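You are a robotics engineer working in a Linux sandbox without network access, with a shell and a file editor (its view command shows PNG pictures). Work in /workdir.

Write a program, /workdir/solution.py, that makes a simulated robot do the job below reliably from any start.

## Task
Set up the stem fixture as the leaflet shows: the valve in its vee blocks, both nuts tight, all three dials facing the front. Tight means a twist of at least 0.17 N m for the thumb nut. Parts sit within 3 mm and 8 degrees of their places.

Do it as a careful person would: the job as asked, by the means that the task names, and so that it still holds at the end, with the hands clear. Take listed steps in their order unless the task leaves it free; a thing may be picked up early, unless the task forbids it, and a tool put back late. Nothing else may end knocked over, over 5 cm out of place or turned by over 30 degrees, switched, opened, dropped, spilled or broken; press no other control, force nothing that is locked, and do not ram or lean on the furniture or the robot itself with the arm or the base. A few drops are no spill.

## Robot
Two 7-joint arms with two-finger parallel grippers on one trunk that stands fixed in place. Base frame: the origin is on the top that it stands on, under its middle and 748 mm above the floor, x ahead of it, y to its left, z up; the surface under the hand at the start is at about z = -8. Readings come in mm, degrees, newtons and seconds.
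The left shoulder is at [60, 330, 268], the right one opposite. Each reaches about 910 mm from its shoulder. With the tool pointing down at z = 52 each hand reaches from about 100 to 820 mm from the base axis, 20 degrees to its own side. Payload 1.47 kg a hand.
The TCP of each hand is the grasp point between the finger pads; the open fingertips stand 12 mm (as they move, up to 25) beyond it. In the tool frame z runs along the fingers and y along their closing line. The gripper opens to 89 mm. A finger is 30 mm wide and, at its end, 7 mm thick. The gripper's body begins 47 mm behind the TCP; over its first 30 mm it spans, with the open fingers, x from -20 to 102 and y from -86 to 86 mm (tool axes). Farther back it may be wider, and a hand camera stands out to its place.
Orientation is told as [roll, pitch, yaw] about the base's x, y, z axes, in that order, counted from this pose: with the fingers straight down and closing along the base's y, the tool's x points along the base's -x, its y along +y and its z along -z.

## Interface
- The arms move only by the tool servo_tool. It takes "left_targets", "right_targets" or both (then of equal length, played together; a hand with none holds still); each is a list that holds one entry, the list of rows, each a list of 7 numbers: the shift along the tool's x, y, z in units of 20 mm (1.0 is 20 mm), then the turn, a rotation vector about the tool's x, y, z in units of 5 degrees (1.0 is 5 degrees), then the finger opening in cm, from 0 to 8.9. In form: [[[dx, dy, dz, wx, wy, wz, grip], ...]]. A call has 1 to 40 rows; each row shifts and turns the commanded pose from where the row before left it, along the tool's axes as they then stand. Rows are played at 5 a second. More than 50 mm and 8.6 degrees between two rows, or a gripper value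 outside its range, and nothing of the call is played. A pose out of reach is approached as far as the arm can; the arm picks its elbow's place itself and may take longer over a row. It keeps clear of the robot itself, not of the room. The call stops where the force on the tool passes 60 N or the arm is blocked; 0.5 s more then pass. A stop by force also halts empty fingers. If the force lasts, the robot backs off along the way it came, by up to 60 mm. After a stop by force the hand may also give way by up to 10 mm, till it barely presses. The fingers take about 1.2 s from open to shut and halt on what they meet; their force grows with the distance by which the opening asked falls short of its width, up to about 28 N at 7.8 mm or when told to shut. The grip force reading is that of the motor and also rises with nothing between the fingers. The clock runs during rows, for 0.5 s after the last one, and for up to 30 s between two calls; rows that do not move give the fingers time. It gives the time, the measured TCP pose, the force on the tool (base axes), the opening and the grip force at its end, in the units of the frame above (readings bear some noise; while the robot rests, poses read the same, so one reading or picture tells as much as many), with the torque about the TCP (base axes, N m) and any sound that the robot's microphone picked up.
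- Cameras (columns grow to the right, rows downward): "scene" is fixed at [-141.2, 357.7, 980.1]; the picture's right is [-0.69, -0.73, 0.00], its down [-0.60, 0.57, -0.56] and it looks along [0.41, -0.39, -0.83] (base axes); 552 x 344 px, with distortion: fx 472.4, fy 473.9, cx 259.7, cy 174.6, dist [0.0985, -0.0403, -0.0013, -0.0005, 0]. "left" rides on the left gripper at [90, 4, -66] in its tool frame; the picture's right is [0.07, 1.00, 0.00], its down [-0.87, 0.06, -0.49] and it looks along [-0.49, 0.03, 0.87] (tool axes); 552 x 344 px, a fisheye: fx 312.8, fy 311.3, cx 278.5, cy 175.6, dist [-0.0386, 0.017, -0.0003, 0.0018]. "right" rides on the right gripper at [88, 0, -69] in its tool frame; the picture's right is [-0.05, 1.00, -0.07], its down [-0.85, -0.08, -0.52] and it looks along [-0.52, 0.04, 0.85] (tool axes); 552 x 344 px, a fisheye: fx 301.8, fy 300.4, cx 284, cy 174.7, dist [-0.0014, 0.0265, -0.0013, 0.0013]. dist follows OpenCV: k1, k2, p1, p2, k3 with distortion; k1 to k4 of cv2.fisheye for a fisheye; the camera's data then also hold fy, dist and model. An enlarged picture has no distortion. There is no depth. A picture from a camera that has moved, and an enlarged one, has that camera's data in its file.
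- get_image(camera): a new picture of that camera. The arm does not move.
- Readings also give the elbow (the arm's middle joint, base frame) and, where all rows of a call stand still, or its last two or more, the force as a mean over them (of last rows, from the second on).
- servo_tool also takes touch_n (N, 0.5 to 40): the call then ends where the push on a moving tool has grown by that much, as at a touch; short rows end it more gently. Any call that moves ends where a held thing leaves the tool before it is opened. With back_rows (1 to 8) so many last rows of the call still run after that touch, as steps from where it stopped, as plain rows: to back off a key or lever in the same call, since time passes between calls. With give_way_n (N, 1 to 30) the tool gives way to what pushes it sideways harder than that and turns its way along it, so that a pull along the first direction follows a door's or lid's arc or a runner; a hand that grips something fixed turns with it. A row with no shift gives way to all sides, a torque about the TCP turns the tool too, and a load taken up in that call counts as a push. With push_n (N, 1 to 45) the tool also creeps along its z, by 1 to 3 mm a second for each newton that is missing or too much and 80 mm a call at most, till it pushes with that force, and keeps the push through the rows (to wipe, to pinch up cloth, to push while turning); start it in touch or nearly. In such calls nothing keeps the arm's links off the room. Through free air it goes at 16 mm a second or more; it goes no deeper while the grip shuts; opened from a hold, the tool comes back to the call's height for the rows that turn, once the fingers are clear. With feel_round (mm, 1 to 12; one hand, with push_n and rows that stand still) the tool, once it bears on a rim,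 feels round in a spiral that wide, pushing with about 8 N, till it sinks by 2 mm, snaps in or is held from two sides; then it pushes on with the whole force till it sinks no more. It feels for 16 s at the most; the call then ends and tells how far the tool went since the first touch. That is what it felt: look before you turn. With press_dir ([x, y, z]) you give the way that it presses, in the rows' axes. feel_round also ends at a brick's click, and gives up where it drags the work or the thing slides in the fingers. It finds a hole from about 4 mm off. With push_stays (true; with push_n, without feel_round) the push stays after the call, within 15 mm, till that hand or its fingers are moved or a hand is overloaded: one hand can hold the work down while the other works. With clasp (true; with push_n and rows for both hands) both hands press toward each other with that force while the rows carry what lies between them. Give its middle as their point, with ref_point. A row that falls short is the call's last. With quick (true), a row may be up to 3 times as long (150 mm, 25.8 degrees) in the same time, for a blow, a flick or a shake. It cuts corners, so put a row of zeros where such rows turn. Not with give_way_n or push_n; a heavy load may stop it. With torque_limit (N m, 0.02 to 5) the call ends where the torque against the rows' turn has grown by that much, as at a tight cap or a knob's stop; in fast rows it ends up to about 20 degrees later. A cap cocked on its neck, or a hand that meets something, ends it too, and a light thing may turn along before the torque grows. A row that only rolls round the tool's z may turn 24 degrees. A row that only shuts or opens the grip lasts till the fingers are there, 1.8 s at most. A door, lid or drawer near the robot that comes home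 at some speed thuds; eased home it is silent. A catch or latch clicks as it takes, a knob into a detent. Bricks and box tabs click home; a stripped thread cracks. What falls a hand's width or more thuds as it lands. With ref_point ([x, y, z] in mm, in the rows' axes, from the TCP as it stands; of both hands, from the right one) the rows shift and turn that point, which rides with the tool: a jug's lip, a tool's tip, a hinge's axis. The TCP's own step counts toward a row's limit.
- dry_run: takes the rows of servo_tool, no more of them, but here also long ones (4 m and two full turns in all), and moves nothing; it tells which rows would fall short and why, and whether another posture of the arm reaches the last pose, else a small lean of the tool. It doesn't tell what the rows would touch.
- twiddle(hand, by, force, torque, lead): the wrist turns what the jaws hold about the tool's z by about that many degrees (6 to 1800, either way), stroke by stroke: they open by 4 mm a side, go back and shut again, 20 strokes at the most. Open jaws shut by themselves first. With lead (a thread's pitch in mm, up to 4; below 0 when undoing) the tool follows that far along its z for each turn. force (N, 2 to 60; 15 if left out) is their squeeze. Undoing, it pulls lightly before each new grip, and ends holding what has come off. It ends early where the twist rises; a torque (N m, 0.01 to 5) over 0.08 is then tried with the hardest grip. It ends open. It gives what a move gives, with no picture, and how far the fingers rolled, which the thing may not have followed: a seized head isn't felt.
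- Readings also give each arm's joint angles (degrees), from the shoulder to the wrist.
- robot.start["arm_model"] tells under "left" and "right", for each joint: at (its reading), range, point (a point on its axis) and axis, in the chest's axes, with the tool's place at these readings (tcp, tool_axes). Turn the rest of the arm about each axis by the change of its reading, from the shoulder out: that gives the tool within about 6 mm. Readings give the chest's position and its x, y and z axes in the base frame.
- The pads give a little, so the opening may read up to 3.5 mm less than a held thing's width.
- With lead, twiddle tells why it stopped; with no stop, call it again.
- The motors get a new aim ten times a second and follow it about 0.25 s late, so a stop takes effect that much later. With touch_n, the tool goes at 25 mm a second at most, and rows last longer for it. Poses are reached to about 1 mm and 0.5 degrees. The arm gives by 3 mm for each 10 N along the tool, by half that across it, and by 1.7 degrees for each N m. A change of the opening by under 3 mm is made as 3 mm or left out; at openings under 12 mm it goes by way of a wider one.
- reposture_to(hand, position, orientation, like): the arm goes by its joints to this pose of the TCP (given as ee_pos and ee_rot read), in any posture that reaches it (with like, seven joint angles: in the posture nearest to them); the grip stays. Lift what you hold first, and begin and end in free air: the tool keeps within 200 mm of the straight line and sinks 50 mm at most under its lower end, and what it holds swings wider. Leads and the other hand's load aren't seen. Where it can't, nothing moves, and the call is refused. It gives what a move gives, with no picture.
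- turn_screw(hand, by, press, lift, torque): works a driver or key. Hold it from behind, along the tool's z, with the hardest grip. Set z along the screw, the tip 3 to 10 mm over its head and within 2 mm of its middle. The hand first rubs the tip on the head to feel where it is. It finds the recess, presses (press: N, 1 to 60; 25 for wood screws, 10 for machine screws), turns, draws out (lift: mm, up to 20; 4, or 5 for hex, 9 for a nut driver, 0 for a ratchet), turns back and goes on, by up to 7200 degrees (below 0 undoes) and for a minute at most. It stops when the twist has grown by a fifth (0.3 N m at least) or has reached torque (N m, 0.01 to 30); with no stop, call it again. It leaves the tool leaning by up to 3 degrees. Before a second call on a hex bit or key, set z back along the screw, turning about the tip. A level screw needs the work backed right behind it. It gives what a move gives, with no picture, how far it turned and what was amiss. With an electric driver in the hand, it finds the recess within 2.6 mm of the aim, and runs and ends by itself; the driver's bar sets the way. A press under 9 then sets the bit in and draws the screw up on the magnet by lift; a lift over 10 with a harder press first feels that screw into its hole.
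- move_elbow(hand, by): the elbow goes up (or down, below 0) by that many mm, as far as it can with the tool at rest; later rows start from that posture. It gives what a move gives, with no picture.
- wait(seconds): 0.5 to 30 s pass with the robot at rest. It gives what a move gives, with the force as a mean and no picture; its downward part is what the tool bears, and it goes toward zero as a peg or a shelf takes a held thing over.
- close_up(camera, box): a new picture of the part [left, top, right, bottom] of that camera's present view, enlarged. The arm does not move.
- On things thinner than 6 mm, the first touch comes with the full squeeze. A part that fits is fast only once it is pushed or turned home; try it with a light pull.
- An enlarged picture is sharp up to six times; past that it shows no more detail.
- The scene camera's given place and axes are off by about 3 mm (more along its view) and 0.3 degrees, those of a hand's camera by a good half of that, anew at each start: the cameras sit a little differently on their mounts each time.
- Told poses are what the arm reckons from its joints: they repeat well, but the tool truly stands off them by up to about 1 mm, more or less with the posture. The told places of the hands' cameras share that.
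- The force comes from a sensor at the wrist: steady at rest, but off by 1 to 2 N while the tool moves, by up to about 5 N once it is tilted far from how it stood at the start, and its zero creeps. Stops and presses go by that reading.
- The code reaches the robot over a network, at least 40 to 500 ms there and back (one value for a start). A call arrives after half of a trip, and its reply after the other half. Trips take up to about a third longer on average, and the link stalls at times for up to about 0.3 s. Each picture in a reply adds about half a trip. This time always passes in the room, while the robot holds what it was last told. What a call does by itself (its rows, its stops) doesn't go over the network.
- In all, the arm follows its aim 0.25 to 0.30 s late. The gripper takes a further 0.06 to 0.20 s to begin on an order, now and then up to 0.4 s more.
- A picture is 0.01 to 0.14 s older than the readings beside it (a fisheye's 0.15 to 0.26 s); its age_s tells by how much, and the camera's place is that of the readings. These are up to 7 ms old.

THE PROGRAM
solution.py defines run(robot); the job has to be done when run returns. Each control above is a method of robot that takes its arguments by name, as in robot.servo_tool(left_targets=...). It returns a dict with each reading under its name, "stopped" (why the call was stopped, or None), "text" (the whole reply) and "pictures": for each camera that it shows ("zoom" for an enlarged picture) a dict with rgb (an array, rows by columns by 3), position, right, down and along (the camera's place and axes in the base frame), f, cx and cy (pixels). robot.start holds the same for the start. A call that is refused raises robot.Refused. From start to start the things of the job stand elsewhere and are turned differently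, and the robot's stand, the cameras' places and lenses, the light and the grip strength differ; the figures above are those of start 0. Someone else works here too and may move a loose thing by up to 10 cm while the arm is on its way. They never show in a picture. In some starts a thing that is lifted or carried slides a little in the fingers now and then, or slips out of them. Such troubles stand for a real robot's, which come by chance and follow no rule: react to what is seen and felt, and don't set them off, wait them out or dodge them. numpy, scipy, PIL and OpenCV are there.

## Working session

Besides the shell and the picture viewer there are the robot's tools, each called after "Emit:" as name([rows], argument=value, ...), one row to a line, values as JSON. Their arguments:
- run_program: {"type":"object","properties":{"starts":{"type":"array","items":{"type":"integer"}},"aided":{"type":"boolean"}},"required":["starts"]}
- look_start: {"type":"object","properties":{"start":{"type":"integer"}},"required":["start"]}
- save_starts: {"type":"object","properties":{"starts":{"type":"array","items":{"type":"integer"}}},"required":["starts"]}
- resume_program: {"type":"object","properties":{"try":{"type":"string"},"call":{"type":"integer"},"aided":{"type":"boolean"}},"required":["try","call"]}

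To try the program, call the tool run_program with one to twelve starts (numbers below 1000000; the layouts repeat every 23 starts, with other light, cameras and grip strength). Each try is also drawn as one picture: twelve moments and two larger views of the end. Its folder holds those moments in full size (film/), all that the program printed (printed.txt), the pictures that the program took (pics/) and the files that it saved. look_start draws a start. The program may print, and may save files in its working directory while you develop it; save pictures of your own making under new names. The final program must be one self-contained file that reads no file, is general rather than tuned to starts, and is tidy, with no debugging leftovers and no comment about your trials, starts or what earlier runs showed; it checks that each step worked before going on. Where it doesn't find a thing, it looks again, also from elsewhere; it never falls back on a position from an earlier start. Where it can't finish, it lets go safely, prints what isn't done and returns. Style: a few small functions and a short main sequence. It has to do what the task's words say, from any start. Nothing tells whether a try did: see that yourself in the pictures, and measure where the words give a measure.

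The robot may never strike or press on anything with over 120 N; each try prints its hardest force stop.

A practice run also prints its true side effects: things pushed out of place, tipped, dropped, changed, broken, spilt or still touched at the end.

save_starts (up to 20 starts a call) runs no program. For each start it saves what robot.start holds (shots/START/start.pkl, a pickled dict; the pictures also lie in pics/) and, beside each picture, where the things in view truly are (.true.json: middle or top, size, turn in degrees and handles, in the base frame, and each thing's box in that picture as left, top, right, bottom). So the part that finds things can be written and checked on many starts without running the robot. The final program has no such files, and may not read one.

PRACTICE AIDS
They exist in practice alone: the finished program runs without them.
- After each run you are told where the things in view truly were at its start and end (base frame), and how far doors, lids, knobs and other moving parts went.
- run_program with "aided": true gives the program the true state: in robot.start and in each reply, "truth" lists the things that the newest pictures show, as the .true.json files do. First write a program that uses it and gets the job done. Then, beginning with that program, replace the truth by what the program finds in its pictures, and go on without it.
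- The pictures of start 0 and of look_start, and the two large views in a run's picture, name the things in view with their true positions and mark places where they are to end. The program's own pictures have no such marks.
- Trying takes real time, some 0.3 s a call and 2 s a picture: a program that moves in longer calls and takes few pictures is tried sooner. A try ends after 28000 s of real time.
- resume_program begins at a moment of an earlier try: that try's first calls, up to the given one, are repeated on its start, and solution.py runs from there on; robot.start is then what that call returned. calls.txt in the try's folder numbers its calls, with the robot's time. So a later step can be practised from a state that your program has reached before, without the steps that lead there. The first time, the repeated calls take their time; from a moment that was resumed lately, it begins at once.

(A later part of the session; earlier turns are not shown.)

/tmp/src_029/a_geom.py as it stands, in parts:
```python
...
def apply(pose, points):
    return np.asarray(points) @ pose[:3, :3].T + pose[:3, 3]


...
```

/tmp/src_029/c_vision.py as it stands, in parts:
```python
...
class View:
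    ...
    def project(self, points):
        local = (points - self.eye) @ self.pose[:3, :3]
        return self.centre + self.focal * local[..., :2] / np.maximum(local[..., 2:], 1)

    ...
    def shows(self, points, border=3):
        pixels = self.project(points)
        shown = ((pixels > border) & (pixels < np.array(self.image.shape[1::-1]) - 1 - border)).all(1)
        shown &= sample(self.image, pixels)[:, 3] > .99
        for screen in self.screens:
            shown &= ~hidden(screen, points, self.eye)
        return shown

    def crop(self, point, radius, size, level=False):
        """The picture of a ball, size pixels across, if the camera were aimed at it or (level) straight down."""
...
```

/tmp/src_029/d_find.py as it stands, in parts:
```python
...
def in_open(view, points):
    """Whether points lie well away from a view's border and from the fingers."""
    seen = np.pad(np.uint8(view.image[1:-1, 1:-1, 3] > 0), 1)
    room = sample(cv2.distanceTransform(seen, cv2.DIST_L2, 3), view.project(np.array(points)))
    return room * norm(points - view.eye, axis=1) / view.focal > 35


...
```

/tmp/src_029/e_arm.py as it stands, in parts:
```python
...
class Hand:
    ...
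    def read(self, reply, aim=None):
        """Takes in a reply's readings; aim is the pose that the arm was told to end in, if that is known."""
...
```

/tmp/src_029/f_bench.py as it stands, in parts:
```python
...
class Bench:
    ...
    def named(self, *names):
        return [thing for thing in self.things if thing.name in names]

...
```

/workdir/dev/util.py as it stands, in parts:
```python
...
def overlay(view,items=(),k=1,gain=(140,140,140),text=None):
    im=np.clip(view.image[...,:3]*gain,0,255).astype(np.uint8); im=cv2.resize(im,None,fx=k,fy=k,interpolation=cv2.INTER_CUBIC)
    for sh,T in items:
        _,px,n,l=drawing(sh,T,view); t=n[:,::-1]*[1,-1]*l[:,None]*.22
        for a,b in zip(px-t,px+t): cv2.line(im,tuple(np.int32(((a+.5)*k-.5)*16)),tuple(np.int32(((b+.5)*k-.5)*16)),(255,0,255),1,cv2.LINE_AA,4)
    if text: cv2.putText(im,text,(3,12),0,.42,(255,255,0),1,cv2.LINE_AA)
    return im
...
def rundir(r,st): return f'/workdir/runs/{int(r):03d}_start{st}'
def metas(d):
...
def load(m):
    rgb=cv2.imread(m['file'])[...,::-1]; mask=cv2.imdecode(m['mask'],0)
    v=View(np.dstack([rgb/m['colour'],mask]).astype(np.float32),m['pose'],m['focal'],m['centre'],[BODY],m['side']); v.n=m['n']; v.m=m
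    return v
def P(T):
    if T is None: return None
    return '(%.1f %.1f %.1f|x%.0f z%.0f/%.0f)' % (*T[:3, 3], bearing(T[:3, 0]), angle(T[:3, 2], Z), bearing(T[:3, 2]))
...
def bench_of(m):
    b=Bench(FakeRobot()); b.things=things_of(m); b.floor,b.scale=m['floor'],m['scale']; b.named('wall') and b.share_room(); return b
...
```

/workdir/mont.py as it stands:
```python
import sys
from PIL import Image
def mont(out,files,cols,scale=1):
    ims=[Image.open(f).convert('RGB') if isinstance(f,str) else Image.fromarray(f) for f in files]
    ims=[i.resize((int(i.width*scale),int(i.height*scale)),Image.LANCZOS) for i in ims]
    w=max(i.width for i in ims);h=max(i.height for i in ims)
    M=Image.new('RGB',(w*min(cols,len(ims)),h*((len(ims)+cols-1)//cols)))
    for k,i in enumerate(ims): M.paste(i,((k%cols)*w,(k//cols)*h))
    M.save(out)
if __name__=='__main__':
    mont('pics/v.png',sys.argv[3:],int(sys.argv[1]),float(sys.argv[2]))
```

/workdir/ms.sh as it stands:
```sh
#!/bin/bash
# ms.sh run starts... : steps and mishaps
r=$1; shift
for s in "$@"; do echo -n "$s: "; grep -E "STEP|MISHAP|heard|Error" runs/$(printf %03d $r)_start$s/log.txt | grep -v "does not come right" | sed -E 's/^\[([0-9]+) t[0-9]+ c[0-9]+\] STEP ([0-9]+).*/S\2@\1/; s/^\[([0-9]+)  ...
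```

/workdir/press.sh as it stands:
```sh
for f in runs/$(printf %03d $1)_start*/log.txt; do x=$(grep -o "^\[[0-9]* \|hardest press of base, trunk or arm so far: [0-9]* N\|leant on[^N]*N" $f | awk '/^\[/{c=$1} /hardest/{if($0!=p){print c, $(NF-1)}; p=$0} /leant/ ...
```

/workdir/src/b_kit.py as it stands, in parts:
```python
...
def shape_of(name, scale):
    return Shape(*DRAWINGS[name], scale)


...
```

Emit:
run_program(starts=[356,402,517,172,242,243,244,245], aided=true)

```text
start 356: the program ran to its end; ended at 2100 s after 1074 calls; force stops 0; side effects: none; picture: runs/033_start356/film.png
truly, at the start (base frame, mm): vee block middle [485.0, -132.0, 13.0], turned -24.0 degrees; end stop middle [243.0, -145.0, 16.0], turned 146.0 degrees; spacer pillar middle [476.0, 58.0, 22.0], turned -149.0 degrees; vee block middle [350.0, -47.0, 13.0], turned 5.0 degrees; end stop middle [357.0, -103.0, 16.0], turned -13.0 degrees; spacer pillar middle [570.0, 30.0, 22.0], turned 145.0 degrees; gauge bridge middle [289.0, 150.0, 3.0], turned -17.0 degrees; setting valve middle [885.0, -76.0, 24.0], turned -17.0 degrees; gauge bush middle [711.0, 40.0, 6.0], turned -160.0 degrees; dial gauge middle [602.0, -133.0, 6.0], turned -125.0 degrees; gauge bush middle [870.0, -208.0, 6.0], turned -74.0 degrees; dial gauge middle [924.0, 130.0, 6.0], turned -86.0 degrees; gauge bush middle [696.0, -148.0, 6.0], turned -3.0 degrees; dial gauge middle [647.0, 87.0, 6.0], turned -165.0 degrees; thumb nut middle [293.0, 41.0, 4.0], turned -145.0 degrees; thumb nut middle [219.0, -47.0, 4.0], turned 7.0 degrees
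truly, at the end (base frame, mm): vee block middle [536.0, -34.0, 31.0], turned -4.0 degrees; end stop middle [501.0, -31.0, 34.0], turned 98.0 degrees; spacer pillar middle [476.0, -30.0, 40.0], turned 161.0 degrees; vee block middle [621.0, -40.0, 31.0], turned -4.0 degrees; end stop middle [645.0, -41.0, 34.0], turned -46.0 degrees; spacer pillar middle [682.0, -44.0, 40.0], turned 22.0 degrees; gauge bridge middle [578.0, -37.0, 70.0], turned -4.0 degrees; setting valve middle [574.0, -37.0, 43.0], turned -94.0 degrees; gauge bush middle [536.0, -34.0, 75.0], turned -144.0 degrees; dial gauge middle [536.0, -34.0, 89.0], turned -4.0 degrees; gauge bush middle [620.0, -39.0, 75.0], turned -54.0 degrees; dial gauge middle [620.0, -39.0, 89.0], turned -4.0 degrees; gauge bush middle [578.0, -37.0, 75.0], turned 8.0 degrees; dial gauge middle [578.0, -37.0, 89.0], turned -4.0 degrees; thumb nut middle [475.0, -30.0, 83.0], turned -160.0 degrees; thumb nut middle [682.0, -44.0, 83.0], turned -51.0 degrees
cpu 209 wall 2050 pics 160 MB 280

start 402: the program ran to its end; ended at 2228 s after 1168 calls; force stops 0; side effects: none; picture: runs/033_start402/film.png
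truly, at the start (base frame, mm): vee block middle [485.0, -132.0, 13.0], turned -24.0 degrees; end stop middle [243.0, -145.0, 16.0], turned 146.0 degrees; spacer pillar middle [476.0, 58.0, 22.0], turned -149.0 degrees; vee block middle [350.0, -47.0, 13.0], turned 5.0 degrees; end stop middle [357.0, -103.0, 16.0], turned -13.0 degrees; spacer pillar middle [570.0, 30.0, 22.0], turned 145.0 degrees; gauge bridge middle [289.0, 150.0, 3.0], turned -17.0 degrees; setting valve middle [885.0, -76.0, 24.0], turned -17.0 degrees; gauge bush middle [711.0, 40.0, 6.0], turned -160.0 degrees; dial gauge middle [540.0, -190.0, 6.0], turned 19.0 degrees; gauge bush middle [870.0, -208.0, 6.0], turned -74.0 degrees; dial gauge middle [924.0, 163.0, 6.0], turned 108.0 degrees; gauge bush middle [696.0, -148.0, 6.0], turned -3.0 degrees; dial gauge middle [647.0, 92.0, 6.0], turned -154.0 degrees; thumb nut middle [293.0, 41.0, 4.0], turned -145.0 degrees; thumb nut middle [219.0, -47.0, 4.0], turned 7.0 degrees
truly, at the end (base frame, mm): vee block middle [536.0, -34.0, 31.0], turned -4.0 degrees; end stop middle [500.0, -31.0, 34.0], turned 108.0 degrees; spacer pillar middle [475.0, -30.0, 40.0], turned 176.0 degrees; vee block middle [621.0, -40.0, 31.0], turned -4.0 degrees; end stop middle [646.0, -41.0, 34.0], turned -61.0 degrees; spacer pillar middle [682.0, -44.0, 40.0], turned 67.0 degrees; gauge bridge middle [578.0, -36.0, 70.0], turned -4.0 degrees; setting valve middle [572.0, -37.0, 43.0], turned -94.0 degrees; gauge bush middle [536.0, -33.0, 75.0], turned -142.0 degrees; dial gauge middle [536.0, -34.0, 89.0], turned -3.0 degrees; gauge bush middle [621.0, -40.0, 75.0], turned -51.0 degrees; dial gauge middle [620.0, -41.0, 89.0], turned -3.0 degrees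; gauge bush middle [578.0, -36.0, 75.0], turned 8.0 degrees; dial gauge middle [578.0, -37.0, 89.0], turned -3.0 degrees; thumb nut middle [682.0, -44.0, 83.0], turned 167.0 degrees; thumb nut middle [475.0, -30.0, 83.0], turned 36.0 degrees
cpu 215 wall 2260 pics 172 MB 287

start 517: the program ran to its end; ended at 3295 s after 1817 calls; force stops 0; side effects: none; picture: runs/033_start517/film.png
truly, at the start (base frame, mm): vee block middle [485.0, -132.0, 13.0], turned -24.0 degrees; end stop middle [243.0, -145.0, 16.0], turned 146.0 degrees; spacer pillar middle [476.0, 58.0, 22.0], turned -149.0 degrees; vee block middle [350.0, -47.0, 13.0], turned 5.0 degrees; end stop middle [357.0, -103.0, 16.0], turned -13.0 degrees; spacer pillar middle [570.0, 30.0, 22.0], turned 145.0 degrees; gauge bridge middle [289.0, 150.0, 3.0], turned -17.0 degrees; setting valve middle [885.0, -76.0, 24.0], turned -17.0 degrees; gauge bush middle [711.0, 40.0, 6.0], turned -160.0 degrees; dial gauge middle [565.0, -142.0, 6.0], turned 51.0 degrees; gauge bush middle [870.0, -208.0, 6.0], turned -74.0 degrees; dial gauge middle [916.0, 140.0, 10.0], turned -136.0 degrees; gauge bush middle [696.0, -148.0, 6.0], turned -3.0 degrees; dial gauge middle [661.0, 111.0, 10.0], turned -72.0 degrees; thumb nut middle [293.0, 41.0, 4.0], turned -145.0 degrees; thumb nut middle [219.0, -47.0, 4.0], turned 7.0 degrees
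truly, at the end (base frame, mm): vee block middle [536.0, -34.0, 31.0], turned -4.0 degrees; end stop middle [501.0, -31.0, 34.0], turned -95.0 degrees; spacer pillar middle [475.0, -29.0, 40.0], turned 161.0 degrees; vee block middle [621.0, -39.0, 31.0], turned -4.0 degrees; end stop middle [645.0, -41.0, 34.0], turned -62.0 degrees; spacer pillar middle [682.0, -43.0, 40.0], turned 141.0 degrees; gauge bridge middle [578.0, -37.0, 70.0], turned -4.0 degrees; setting valve middle [573.0, -36.0, 43.0], turned -94.0 degrees; gauge bush middle [536.0, -35.0, 75.0], turned -165.0 degrees; dial gauge middle [537.0, -35.0, 89.0], turned -3.0 degrees; gauge bush middle [621.0, -39.0, 75.0], turned -51.0 degrees; dial gauge middle [913.0, 134.0, 10.0], turned -142.0 degrees; gauge bush middle [579.0, -37.0, 75.0], turned 8.0 degrees; dial gauge middle [579.0, -37.0, 89.0], turned -4.0 degrees; thumb nut middle [475.0, -30.0, 83.0], turned -165.0 degrees; thumb nut middle [682.0, -44.0, 83.0], turned -72.0 degrees
CUT too many mishaps
cpu 485 wall 3083 pics 282 MB 281

start 172: the program ran to its end; ended at 1897 s after 1047 calls; force stops 0; side effects: none; picture: runs/033_start172/film.png
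truly, at the start (base frame, mm): vee block middle [485.0, -132.0, 13.0], turned -24.0 degrees; end stop middle [243.0, -145.0, 16.0], turned 146.0 degrees; spacer pillar middle [476.0, 58.0, 22.0], turned -149.0 degrees; vee block middle [350.0, -47.0, 13.0], turned 5.0 degrees; end stop middle [357.0, -103.0, 16.0], turned -13.0 degrees; spacer pillar middle [570.0, 30.0, 22.0], turned 145.0 degrees; gauge bridge middle [289.0, 150.0, 3.0], turned -17.0 degrees; setting valve middle [885.0, -76.0, 24.0], turned -17.0 degrees; gauge bush middle [711.0, 40.0, 6.0], turned -160.0 degrees; dial gauge middle [614.0, -134.0, 6.0], turned -127.0 degrees; gauge bush middle [870.0, -208.0, 6.0], turned -74.0 degrees; dial gauge middle [903.0, 167.0, 6.0], turned 123.0 degrees; gauge bush middle [696.0, -148.0, 6.0], turned -3.0 degrees; dial gauge middle [656.0, 94.0, 6.0], turned -162.0 degrees; thumb nut middle [293.0, 41.0, 4.0], turned -145.0 degrees; thumb nut middle [219.0, -47.0, 4.0], turned 7.0 degrees
truly, at the end (base frame, mm): vee block middle [536.0, -34.0, 31.0], turned -4.0 degrees; end stop middle [501.0, -31.0, 34.0], turned 143.0 degrees; spacer pillar middle [475.0, -29.0, 40.0], turned 178.0 degrees; vee block middle [621.0, -39.0, 31.0], turned -4.0 degrees; end stop middle [645.0, -41.0, 34.0], turned -63.0 degrees; spacer pillar middle [682.0, -44.0, 40.0], turned 21.0 degrees; gauge bridge middle [579.0, -37.0, 70.0], turned -4.0 degrees; setting valve middle [573.0, -36.0, 43.0], turned -94.0 degrees; gauge bush middle [537.0, -33.0, 75.0], turned -140.0 degrees; dial gauge middle [537.0, -34.0, 89.0], turned -4.0 degrees; gauge bush middle [622.0, -39.0, 75.0], turned -50.0 degrees; dial gauge middle [622.0, -40.0, 89.0], turned -4.0 degrees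; gauge bush middle [579.0, -36.0, 75.0], turned 9.0 degrees; dial gauge middle [579.0, -37.0, 89.0], turned -3.0 degrees; thumb nut middle [475.0, -30.0, 83.0], turned -162.0 degrees; thumb nut middle [682.0, -44.0, 83.0], turned -68.0 degrees
cpu 178 wall 1887 pics 152 MB 278

start 242: the program ran to its end; ended at 1754 s after 836 calls; force stops 0; side effects: none; picture: runs/033_start242/film.png
truly, at the start (base frame, mm): vee block middle [208.0, -44.0, 9.0], turned -102.0 degrees; end stop middle [218.0, 53.0, 12.0], turned 5.0 degrees; spacer pillar middle [641.0, -56.0, 18.0], turned 154.0 degrees; vee block middle [357.0, 0.0, 9.0], turned -77.0 degrees; end stop middle [480.0, -271.0, 12.0], turned -139.0 degrees; spacer pillar middle [347.0, -86.0, 18.0], turned -7.0 degrees; gauge bridge middle [446.0, 99.0, -1.0], turned -79.0 degrees; setting valve middle [125.0, -553.0, 21.0], turned -105.0 degrees; gauge bush middle [387.0, -481.0, 3.0], turned 148.0 degrees; dial gauge middle [369.0, -189.0, 21.0], turned -143.0 degrees; gauge bush middle [383.0, -297.0, 3.0], turned 101.0 degrees; dial gauge middle [192.0, -439.0, 4.0], turned 178.0 degrees; gauge bush middle [345.0, -730.0, 3.0], turned -134.0 degrees; dial gauge middle [220.0, -496.0, 10.0], turned 31.0 degrees; thumb nut middle [317.0, 157.0, 1.0], turned -121.0 degrees; thumb nut middle [374.0, 80.0, 1.0], turned -84.0 degrees
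truly, at the end (base frame, mm): vee block middle [307.0, -267.0, 28.0], turned -95.0 degrees; end stop middle [318.0, -145.0, 31.0], turned -2.0 degrees; spacer pillar middle [302.0, -328.0, 37.0], turned 0.0 degrees; vee block middle [314.0, -181.0, 28.0], turned -95.0 degrees; end stop middle [305.0, -291.0, 31.0], turned -130.0 degrees; spacer pillar middle [320.0, -120.0, 37.0], turned 18.0 degrees; gauge bridge middle [311.0, -224.0, 68.0], turned -95.0 degrees; setting valve middle [311.0, -218.0, 40.0], turned -6.0 degrees; gauge bush middle [316.0, -181.0, 72.0], turned -111.0 degrees; dial gauge middle [312.0, -224.0, 87.0], turned -95.0 degrees; gauge bush middle [312.0, -224.0, 72.0], turned 131.0 degrees; dial gauge middle [315.0, -181.0, 87.0], turned -95.0 degrees; gauge bush middle [307.0, -267.0, 72.0], turned -3.0 degrees; dial gauge middle [307.0, -266.0, 87.0], turned -96.0 degrees; thumb nut middle [302.0, -328.0, 80.0], turned 178.0 degrees; thumb nut middle [320.0, -120.0, 80.0], turned -105.0 degrees
cpu 147 wall 1818 pics 146 MB 270

start 243: the program ran to its end; ended at 4209 s after 2492 calls; force stops 0; side effects: none; picture: runs/033_start243/film.png
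truly, at the start (base frame, mm): vee block middle [229.0, 361.0, 9.0], turned -83.0 degrees; end stop middle [440.0, 205.0, 12.0], turned -1.0 degrees; spacer pillar middle [592.0, 421.0, 19.0], turned -82.0 degrees; vee block middle [404.0, 368.0, 9.0], turned -129.0 degrees; end stop middle [538.0, 465.0, 12.0], turned -129.0 degrees; spacer pillar middle [473.0, 283.0, 19.0], turned -36.0 degrees; gauge bridge middle [102.0, 507.0, -1.0], turned 92.0 degrees; setting valve middle [283.0, -95.0, 21.0], turned -151.0 degrees; gauge bush middle [468.0, 169.0, 3.0], turned 43.0 degrees; dial gauge middle [201.0, -108.0, 4.0], turned 71.0 degrees; gauge bush middle [187.0, 188.0, 3.0], turned 58.0 degrees; dial gauge middle [503.0, 4.0, 2.0], turned -25.0 degrees; gauge bush middle [418.0, -84.0, 10.0], turned 40.0 degrees; dial gauge middle [311.0, -217.0, 10.0], turned 105.0 degrees; thumb nut middle [427.0, 483.0, 0.0], turned -105.0 degrees; thumb nut middle [319.0, 552.0, 0.0], turned -120.0 degrees
truly, at the end (base frame, mm): vee block middle [310.0, 161.0, 28.0], turned 85.0 degrees; end stop middle [320.0, 284.0, 31.0], turned -49.0 degrees; spacer pillar middle [592.0, 421.0, 19.0], turned -82.0 degrees; vee block middle [317.0, 248.0, 28.0], turned 85.0 degrees; end stop middle [308.0, 136.0, 31.0], turned 120.0 degrees; spacer pillar middle [322.0, 311.0, 37.0], turned 91.0 degrees; gauge bridge middle [102.0, 507.0, -1.0], turned 92.0 degrees; setting valve middle [314.0, 210.0, 40.0], turned -65.0 degrees; gauge bush middle [468.0, 169.0, 3.0], turned 43.0 degrees; dial gauge middle [201.0, -108.0, 4.0], turned 71.0 degrees; gauge bush middle [187.0, 188.0, 3.0], turned 58.0 degrees; dial gauge middle [503.0, 4.0, 2.0], turned -25.0 degrees; gauge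 bush middle [418.0, -84.0, 10.0], turned 40.0 degrees; dial gauge middle [311.0, -217.0, 10.0], turned 105.0 degrees; thumb nut middle [427.0, 483.0, 0.0], turned -105.0 degrees; thumb nut middle [319.0, 552.0, 0.0], turned -120.0 degrees
CUT time
cpu 1003 wall 4229 pics 902 MB 195

start 244: the program ran to its end; ended at 1678 s after 785 calls; force stops 0; side effects: none; picture: runs/033_start244/film.png
truly, at the start (base frame, mm): vee block middle [308.0, 537.0, 13.0], turned -77.0 degrees; end stop middle [383.0, 244.0, 15.0], turned -75.0 degrees; spacer pillar middle [266.0, 393.0, 22.0], turned -95.0 degrees; vee block middle [374.0, 447.0, 13.0], turned -47.0 degrees; end stop middle [150.0, 485.0, 15.0], turned -63.0 degrees; spacer pillar middle [160.0, 293.0, 22.0], turned 129.0 degrees; gauge bridge middle [474.0, 695.0, 2.0], turned 89.0 degrees; setting valve middle [190.0, -94.0, 24.0], turned 2.0 degrees; gauge bush middle [454.0, 169.0, 6.0], turned 29.0 degrees; dial gauge middle [299.0, 87.0, 12.0], turned 10.0 degrees; gauge bush middle [406.0, 58.0, 6.0], turned 85.0 degrees; dial gauge middle [218.0, 139.0, 5.0], turned 177.0 degrees; gauge bush middle [484.0, 108.0, 6.0], turned 153.0 degrees; dial gauge middle [474.0, -10.0, 10.0], turned -150.0 degrees; thumb nut middle [262.0, 490.0, 4.0], turned -71.0 degrees; thumb nut middle [354.0, 573.0, 4.0], turned -43.0 degrees
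truly, at the end (base frame, mm): vee block middle [307.0, 287.0, 31.0], turned 93.0 degrees; end stop middle [305.0, 324.0, 34.0], turned -159.0 degrees; spacer pillar middle [304.0, 349.0, 41.0], turned -61.0 degrees; vee block middle [311.0, 200.0, 31.0], turned -87.0 degrees; end stop middle [313.0, 175.0, 34.0], turned 150.0 degrees; spacer pillar middle [315.0, 137.0, 41.0], turned 101.0 degrees; gauge bridge middle [310.0, 243.0, 71.0], turned -87.0 degrees; setting valve middle [309.0, 251.0, 44.0], turned -84.0 degrees; gauge bush middle [312.0, 200.0, 77.0], turned 40.0 degrees; dial gauge middle [308.0, 287.0, 91.0], turned -87.0 degrees; gauge bush middle [310.0, 243.0, 77.0], turned 114.0 degrees; dial gauge middle [312.0, 200.0, 91.0], turned -87.0 degrees; gauge bush middle [308.0, 287.0, 76.0], turned 144.0 degrees; dial gauge middle [310.0, 243.0, 91.0], turned -88.0 degrees; thumb nut middle [304.0, 349.0, 84.0], turned 91.0 degrees; thumb nut middle [315.0, 138.0, 84.0], turned 76.0 degrees
cpu 148 wall 1759 pics 140 MB 270

start 245: the program ran to its end; ended at 1490 s after 724 calls; force stops 0; side effects: none; picture: runs/033_start245/film.png
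truly, at the start (base frame, mm): vee block middle [240.0, 297.0, 6.0], turned -73.0 degrees; end stop middle [429.0, 212.0, 9.0], turned 13.0 degrees; spacer pillar middle [357.0, 176.0, 15.0], turned 70.0 degrees; vee block middle [304.0, 327.0, 6.0], turned -100.0 degrees; end stop middle [433.0, 325.0, 9.0], turned -149.0 degrees; spacer pillar middle [464.0, 35.0, 15.0], turned -150.0 degrees; gauge bridge middle [417.0, 402.0, -4.0], turned 176.0 degrees; setting valve middle [268.0, -167.0, 17.0], turned -29.0 degrees; gauge bush middle [477.0, -297.0, -1.0], turned 111.0 degrees; dial gauge middle [145.0, 140.0, -1.0], turned 166.0 degrees; gauge bush middle [223.0, 233.0, -1.0], turned 12.0 degrees; dial gauge middle [270.0, -56.0, 1.0], turned 49.0 degrees; gauge bush middle [366.0, -290.0, -1.0], turned -98.0 degrees; dial gauge middle [449.0, 96.0, -1.0], turned 147.0 degrees; thumb nut middle [166.0, 488.0, -3.0], turned -112.0 degrees; thumb nut middle [301.0, 466.0, -3.0], turned 106.0 degrees
truly, at the end (base frame, mm): vee block middle [288.0, 98.0, 25.0], turned -92.0 degrees; end stop middle [287.0, 73.0, 27.0], turned -64.0 degrees; spacer pillar middle [285.0, 37.0, 33.0], turned -23.0 degrees; vee block middle [291.0, 183.0, 25.0], turned 88.0 degrees; end stop middle [291.0, 219.0, 27.0], turned 135.0 degrees; spacer pillar middle [292.0, 244.0, 33.0], turned -150.0 degrees; gauge bridge middle [289.0, 140.0, 64.0], turned 88.0 degrees; setting valve middle [290.0, 147.0, 36.0], turned -98.0 degrees; gauge bush middle [290.0, 183.0, 68.0], turned -179.0 degrees; dial gauge middle [290.0, 184.0, 83.0], turned -92.0 degrees; gauge bush middle [287.0, 97.0, 68.0], turned 139.0 degrees; dial gauge middle [287.0, 98.0, 83.0], turned -92.0 degrees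; gauge bush middle [289.0, 140.0, 68.0], turned -48.0 degrees; dial gauge middle [289.0, 140.0, 83.0], turned -92.0 degrees; thumb nut middle [286.0, 37.0, 76.0], turned -92.0 degrees; thumb nut middle [292.0, 245.0, 76.0], turned -171.0 degrees
cpu 114 wall 1567 pics 112 MB 278
```

```bash
cd /workdir && ./ms.sh 33 356 402 517 172 242 243 244 245 | sed -E 's/(\[[0-9]+ dial cannot be gripped\] )+/[..ungrippable] /g; s/S[0-9]+@[0-9]+ (S)/\1/g; s/S[0-9]+@[0-9]+ (S)/\1/g; s/S[0-9]+@[0-9]+ (S)/\1/g'; ./press.sh 33; grep -E "small pillar|note_small" runs/033_start243/log.txt | grep -E "\(5[89][0-9]\.[0-9] 4[12]|\[ ?5[6-9][0-9]\.[0-9 ] +4[0-4]|\[ ?6[0-2][0-9]\.[0-9 ] +4[0-4]" | head; cat dv.py; cat > /tmp/t243.py <<'E'
exec(open('/workdir/dev/util.py').read())
ms=metas(rundir(33,243)); b=bench_of(ms[-1])
for t in b.named('plate','leaflet'): print(t.name,P(t.pose),apply(inv(t.pose),[592,421,19]))
ck=pickle.load(open(sorted(glob.glob(rundir(33,243)+'/ck*.pkl'))[0],'rb')); print([x[3] for x in ck['things'] if x[0]=='leaflet'])
p=np.array([[592,421,19.]]); o=[]
for m in ms[:400]:
    if m['radius']<200: continue
    v=load(m)
    if v.shows(p)[0]: o.append((m['n'],m['call'],v.eye.round(),v.project(p)[0].round(),in_open(v,p)[0]))
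for x in o[:14]: print(*x)
E
python3 /tmp/t243.py
```

```text
356: S4@259 [281 fingers did not get hold of the valve] S12@549 S14@1066 
402: S7@324 S8@359 [375 fingers did not get hold of the nut] S9@427 [444 nut is not where it was] S14@1160 
517: S7@321 S8@357 [373 stopped in row 1 (left hand): the held thing lef] S15@779 [..ungrippable] 
172: S2@208 [222 stopped in row 9 (right hand): the held thing le] S4@276 [292 valve has moved] S12@565 S14@677 [726 dial does not find its bush] [745 dial is not where it was] S14@1040 
242: S0@153 [197 vee block is not where it was] S1@225 [239 stopped in row 1 (right hand): the held thing le] S9@471 S15@686 [708 stopped in row 8 (right hand): the held thing le] S14@829 
243: S0@231 [245 stopped in row 11 (left hand): the held thing le] [275 stopped in row 10 (left hand): the held thing le] S5@417 [431 stopped in row 12 (left hand): the held thing le] S6@602 [750 no pillar is to be found] [887 no pillar is to be found] [1046 no pillar is to be found] [1200 no pillar is to be found] [1335 no pillar is to be found] [1485 no pillar is to be found] [1625 no pillar is to be found] [1776 no pillar is to be found] [1903 no pillar is to be found] [2037 no pillar is to be found] [2180 no pillar is to be found] [2322 no pillar is to be found] [2476 no pillar is to be found] 
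244: S7@351 S10@456 [470 fingers did not get hold of the bush] S12@519 [533 bush is not where it was] S14@775 
245: S7@307 S12@463 [467 bush is out of reach] S14@553 [574 stopped in row 3 (left hand): the held thing lef] S14@713 
[928 t1505 c297]     small pillar True [0.32 (591.4 422.3 18.1|x-0 z0/139)]
[928 t1505 c299] note_small [ v288 [591.3 443.8  11. ] 0.50] -> 0.32 cpu 1.3
[932 t1513 c300] note_small [ v289 [591.3 443.8  11. ] 0.42] -> 0.00 cpu 1.2
[1578 t2595 c591]     small pillar True [0.32 (591.3 422.6 18.1|x-0 z0/142)]
[1578 t2595 c592] note_small [ v552 [591.6 444.1  11. ] 0.50] -> 0.32 cpu 1.5
[1582 t2606 c593] note_small [ v553 [591.6 444.1  11. ] 0.42] -> 0.01 cpu 1.2
# dv.py run start size radius n,n,cCALL... : views with the believed pose (taken from the next view's state) of the thing nearest the aim
exec(open('/workdir/dev/util.py').read())
ms=metas(rundir(sys.argv[1],sys.argv[2])); ims=[]; size=int(sys.argv[3])
for n in sys.argv[5].split(','):
    m=ms[int(n)] if n[0]!='c' else at_call(ms,int(n[1:])); v=load(m); nx=ms[min(m['n']+1,len(ms)-1)]
    th=min([t for t in things_of(nx)+things_of(m) if t.name in COUNTS],key=lambda t:round(norm(t.middle-m['point'])/15))
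    ims.append(overlay(v.crop(m['point'],float(sys.argv[4]),size),[(th.shape,th.pose)] if norm(th.middle-m['point'])<25 and not os.environ.get('NO') else [],gain=(110,143,115),text=str(m['n'])))
    print(m['n'],[(t['name'][-5:],t['centre'],t['tilt'],t['yaw']) for t in sorted(m['truth'] or [],key=lambda t:norm(t['centre']-m['point']))[:1]])
mont('pics/v.png',ims,min(len(ims),1400//size),1)
plate (313.4 205.1 -7.0|x-94 z0/33) [-236.18  261.67   26.  ]
leaflet (558.6 217.3 -7.4|x-96 z0/33) [-206.17   10.78   26.37]
[np.float64(1.0875)]
0 17 [378. 145. 507.] [144. 374.] False
2 26 [506. 332. 464.] [231. 300.] True
34 108 [461. 578. 424.] [464. 115.] True
40 120 [580. 338. 425.] [178. 282.] True
55 154 [539. 619. 424.] [489. 300.] True
68 197 [580. 339. 426.] [186. 311.] True
76 250 [473. 242. 409.] [51. 56.] True
117 444 [423. 580. 426.] [507. 336.] True
125 471 [582. 338. 426.] [207. 194.] True
135 496 [371. 302. 422.] [487. 115.] True
146 525 [541. 657. 427.] [542. 220.] False
158 564 [578. 337. 426.] [189. 311.] True
171 616 [226. 655. 410.] [529. 440.] False
180 637 [579. 498. 427.] [350. 258.] True
```

```bash
cd /workdir && cat > /tmp/t243b.py <<'E'
exec(open('/workdir/dev/util.py').read())
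ms=metas(rundir(33,243)); b=bench_of(ms[-1]); L=b.named('leaflet')[0]; L.shape=shape_of('leaflet',1.0875)
p=np.array([592,421,19.]); ims=[]
for n in (2,34,40,55,117,180,288,289):
    v=load(ms[n]); ims.append(overlay(v.crop(p,110,320),[(L.shape,L.pose)],gain=(110,143,115),text=str(n)))
mont('pics/v.png',ims,4,1)
E
python3 /tmp/t243b.py; grep -l "pillar(59[0-9]\.[0-9] 42" runs/*/log.txt | tr '\n' ' '
```

```text
runs/018_start13/log.txt runs/023_start36/log.txt runs/026_start59/log.txt 
```

View /workdir/pics/v.png

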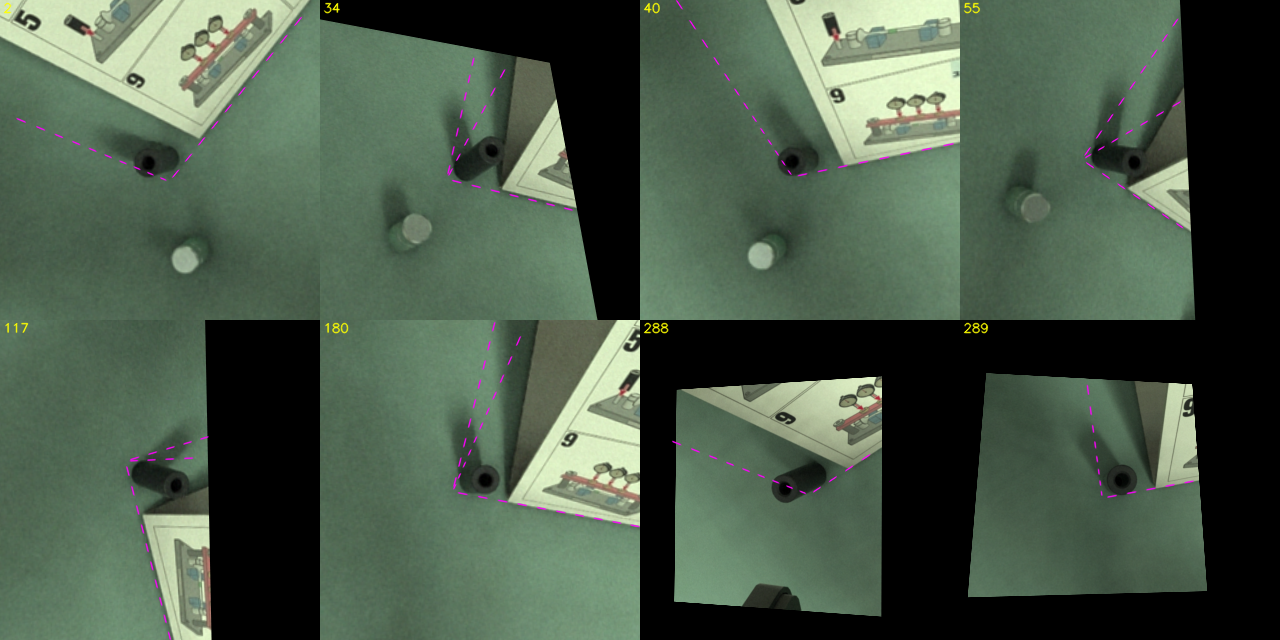

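```bash
cd /workdir && wc -l src/*.py && grep -n "def paper_edge" -A60 src/d_find.py && grep -n "def find_leaflet" -A45 src/g_survey.py
```

```text
  203 src/a_geom.py
  132 src/b_kit.py
  135 src/c_vision.py
  211 src/d_find.py
  278 src/e_arm.py
  121 src/f_bench.py
  218 src/g_survey.py
  164 src/h_plan.py
  264 src/i_carry.py
  190 src/j_job.py
 1916 total
189:def paper_edge(frames, views):
190-    """The (strength, length, pose) of the line along which the table most clearly gives way to paper.
191-
192-    It is looked for along the x and ahead on the y of each frame.
193-    """
194-    xs, ys, found = np.arange(-420., 421, 5), np.arange(130., 331, 4), []
195-    maps = [np.dstack([tone_likeness(view.image, ['paper', 'table']), view.image[..., 3]]) for view in views]
196-    for frame in frames:
197-        points = apply(frame, box(xs, ys, [0])).reshape(len(xs), -1, 3)
198-        paper, table, seen = np.moveaxis([sample(m, view.project(points)) for m, view in zip(maps, views)], 3, 0)
199-        votes = (paper[..., 3:] * table[..., 1:-2] * table[..., :-3]).sum(0) / seen[..., 3:].sum(0).clip(1)
200-        total = np.cumsum(votes - .25, 0)
201-        gain = total - np.minimum.accumulate(total)
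202-        right, row = np.unravel_index(gain.argmax(), gain.shape)
203-        ends = xs[[total[:right + 1, row].argmin(), right]] + 2.5
204-        found.append((gain.max(), np.ptp(ends), frame @ shift(ends.mean(), ys[row + 2], 0)))
205-    return best_of(found)
206-
207-
208-def best_of(found):
209-    return max(found, key=lambda entry: entry[0], default=(0, None))
210-
211-
24:def find_leaflet(bench, views):
25-    """Notes the leaflet beside the plate, and the wall behind it, as things to keep clear of."""
26-    frames = np.vstack([bench.plate.pose @ side @ turn(-24 * Z) @ spins(65, 48.75) for side in spins(2)])
27-    _, length, pose = paper_edge(frames, views)
28-    if length < 120:
29-        raise Mishap('the leaflet is not to be seen')
30-    leaflet = Thing('large leaflet', shape_of('leaflet', max(1.3, 2.4 - length / 400)), pose, True)
31-    bench.things += [leaflet, Thing('wall', shape_of('wall', 1.), pose, True)]
32-    bench.share_room()
33-    for x in (-200, 200):
34-        with suppress(Mishap):
35-            views = views + [bench.look(apply(pose, [x, 0, 0]), 240, 480, unit(Z - .4 * pose[:3, 1]))]
36-    _, length, leaflet.pose = paper_edge(frames, views)
37-    leaflet.name, leaflet.shape = 'leaflet', shape_of('leaflet', max(length, 800 - length) / 400)
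38-    bench.named('wall')[0].pose = leaflet.pose
39-    bench.share_room()
40-
41-
42-def pictures_round_plate(bench, hand):
43-    """Pictures from low over the plate, with the hand turned another way for each."""
44-    relief, views = bench.relief(), []
45-    for x, roll in ((-80, 90), (80, 90), (0, 0), (0, -90)):
46-        spot = apply(bench.plate.pose, [x, 0, PLATE_TOP])
47-        heading = bearing(spot - hand.shoulder) - roll * hand.outward + 180
48-        with suppress(Mishap):
49-            bench.make_room(hand)
50-            if bench.travel(hand, shift(*spot + 115 * Z) @ turn(heading * Z) @ DOWN, relief):
51-                views.append(bench.picture(hand, spot + 25 * hand.pose[:3, 0], 115))
52-    return views
53-
54-
55-def fit_plate(pose, scale, views, hands, reaches):
56-    """Fits the plate's pose and size and each camera's error together; gives (match, pose, scale, errors)."""
57-    shape, sides = shape_of('plate', scale), [hand.side for hand in hands]
58-
59-    def pose_in(x, view):
60-        error, offset = np.split(x[5:].reshape(2, 9)[sides.index(view.side)], [6])
61-        placed = shift(*offset) @ pose @ nudge([*x[:3], 0, 0, x[3]]) @ grown(x[4])
62-        return view.pose @ inv(nudge(error)) @ inv(view.pose) @ placed
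63-
64-    x = adjust(shape, pose_in, [6, 6, 6, 2, .03] + 2 * [1.5, 1.5, 2, .15, .15, .15, .7, .7, .01], views, reaches)
65-    score = np.mean([match(shape, pose_in(x, view), [view]) for view in views])
66-    return score, pose @ nudge([*x[:3], 0, 0, x[3]]), round(scale * (1 + x[4]), 3), x[5:].reshape(2, 9)
67-
68-
69-def measure_plate(bench):
```

```bash
cd /workdir && grep -n "leaflet" src/*.py | cut -c1-220; grep -n "paper_edge" runs/033_start243/log.txt | cut -c1-300 | head; cat dev/util.py; cat /tmp/t243b.py
```

```text
src/a_geom.py:1:"""Sets up the stem fixture: finds the parts with the hand cameras and fits them in the leaflet's order.
src/b_kit.py:42:    'leaflet': ([('paper', np.vstack([apply(LEANING, box([-202, 202], [0, 289], [0])), box([-190, 190], [190], [0])]))], []),
src/f_bench.py:76:            other.obstacles = self.named('wall', 'leaflet') + [Thing('hand', shape_of('hand', 1.), hand.berth),
src/f_bench.py:94:        view.screens = self.named('robot', 'leaflet')
src/g_survey.py:24:def find_leaflet(bench, views):
src/g_survey.py:25:    """Notes the leaflet beside the plate, and the wall behind it, as things to keep clear of."""
src/g_survey.py:29:        raise Mishap('the leaflet is not to be seen')
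src/g_survey.py:30:    leaflet = Thing('large leaflet', shape_of('leaflet', max(1.3, 2.4 - length / 400)), pose, True)
src/g_survey.py:31:    bench.things += [leaflet, Thing('wall', shape_of('wall', 1.), pose, True)]
src/g_survey.py:36:    _, length, leaflet.pose = paper_edge(frames, views)
src/g_survey.py:37:    leaflet.name, leaflet.shape = 'leaflet', shape_of('leaflet', max(length, 800 - length) / 400)
src/g_survey.py:38:    bench.named('wall')[0].pose = leaflet.pose
src/g_survey.py:197:        for thing in bench.named('robot', 'leaflet', 'wall'):
src/j_job.py:3:# The leaflet's steps: a part, and where its middle belongs along the plate and over the table.
src/j_job.py:160:    """Does one of the leaflet's steps."""
src/j_job.py:172:    find_leaflet(bench, views)
28:[19 t25 c3] paper_edge [<(130, 4, 4)> [v0 v1]] -> [35.65 420.00 (555.6 189.9 -7.4|x-96 z0/33)] cpu 0.3
38:[30 t43 c3] paper_edge [<(130, 4, 4)> [v0 v1 v2 v3]] -> [35.64 365.00 (558.6 217.3 -7.4|x-96 z0/33)] cpu 0.5
import glob,pickle,sys,numpy as np
np.set_printoptions(precision=2,suppress=True,linewidth=200)
sys.path.insert(0,'/workdir')
from mont import mont
for _f in sorted(glob.glob('/workdir/src/*.py')): exec(compile(open(_f).read(),_f,'exec'))
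def raw_view(s,e=None):
    T=np.eye(4);T[:3]=np.c_[s['right'],s['down'],s['along'],s['position']]
    T[:3,:3]=Rotation.from_matrix(T[:3,:3]).as_matrix()
    if e is not None: T=T@nudge(e)
    return View(np.dstack([s['rgb']/140,np.ones(s['rgb'].shape[:2])]).astype(np.float32),T,s['f'],(s['cx'],s['cy']),side=s.get('cam'))
def overlay(view,items=(),k=1,gain=(140,140,140),text=None):
    im=np.clip(view.image[...,:3]*gain,0,255).astype(np.uint8); im=cv2.resize(im,None,fx=k,fy=k,interpolation=cv2.INTER_CUBIC)
    for sh,T in items:
        _,px,n,l=drawing(sh,T,view); t=n[:,::-1]*[1,-1]*l[:,None]*.22
        for a,b in zip(px-t,px+t): cv2.line(im,tuple(np.int32(((a+.5)*k-.5)*16)),tuple(np.int32(((b+.5)*k-.5)*16)),(255,0,255),1,cv2.LINE_AA,4)
    if text: cv2.putText(im,text,(3,12),0,.42,(255,255,0),1,cv2.LINE_AA)
    return im
import os,time
def rundir(r,st): return f'/workdir/runs/{int(r):03d}_start{st}'
def metas(d):
    out=[];f=open(d+'/views.pkl','rb')
    while True:
        try: out.append(pickle.load(f))
        except EOFError: break
    fs=sorted(glob.glob(d+'/pics/*_zoom.png'),key=lambda s:int(os.path.basename(s).split('_')[0]))
    if len(fs)==len(out)+1: fs=fs[1:]
    for m,fn in zip(out,fs): m['file']=fn
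    return out
BODY=robot_body([(60,330,268),(60,-330,268)])
def load(m):
    rgb=cv2.imread(m['file'])[...,::-1]; mask=cv2.imdecode(m['mask'],0)
    v=View(np.dstack([rgb/m['colour'],mask]).astype(np.float32),m['pose'],m['focal'],m['centre'],[BODY],m['side']); v.n=m['n']; v.m=m
    return v
def P(T):
    if T is None: return None
    return '(%.1f %.1f %.1f|x%.0f z%.0f/%.0f)' % (*T[:3, 3], bearing(T[:3, 0]), angle(T[:3, 2], Z), bearing(T[:3, 2]))
NAMES={'vee block':'vee block','end stop':'end stop','spacer pillar':'pillar','gauge bridge':'bridge','setting valve':'valve','gauge bush':'bush','dial gauge':'dial','thumb nut':'nut'}
def truth_of(ms):
    out={}
    for m in ms:
        for t in m['truth'] or []: out[(t['name'],tuple(t['centre']))]=dict(t,name=NAMES[t['name']])
    return list(out.values())
def things_of(m):
    return [BODY]+[Thing(n,shape_of(n,1.06 if n=='leaflet' else 1. if n in ('wall','foot') else m['scale']),T,f) for n,T,f in m['things'] if n!='robot']
def compare(things,tr,lim=3):
    o=[];used=set()
    for t in tr:
        c=np.array(t['centre']);cand=[x for x in things if x.name==t['name']]
        ctr=lambda x: x.middle
        x=min(cand,key=lambda x:norm(ctr(x)-c),default=None)
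        if x is None or norm(ctr(x)-c)>25: o.append(f"MISS {t['name']}{c}t{t['tilt']:.0f}"); continue
        used.add(x); d=ctr(x)-c; dt=angle(x.pose[:3,2],Z)-t['tilt']
        if norm(d)>lim or (abs(dt)>6 and x.name!='valve'): o.append(f"{x.name}{c} d{d.round(1)} t{t['tilt']:.0f}{dt:+.0f}")
    return o+[f"EXTRA {x.name}{P(x.pose)}" for x in things if x.name in COUNTS and x not in used]
class FakeRobot:
    Refused=KeyError
    def __init__(s): s.start=pickle.load(open('/workdir/shots/0/start.pkl','rb'))
def bench_of(m):
    b=Bench(FakeRobot()); b.things=things_of(m); b.floor,b.scale=m['floor'],m['scale']; b.named('wall') and b.share_room(); return b
def at_call(ms,c): return [m for m in ms if m['call']<=c][-1]
exec(open('/workdir/dev/util.py').read())
ms=metas(rundir(33,243)); b=bench_of(ms[-1]); L=b.named('leaflet')[0]; L.shape=shape_of('leaflet',1.0875)
p=np.array([592,421,19.]); ims=[]
for n in (2,34,40,55,117,180,288,289):
    v=load(ms[n]); ims.append(overlay(v.crop(p,110,320),[(L.shape,L.pose)],gain=(110,143,115),text=str(n)))
mont('pics/v.png',ims,4,1)
```

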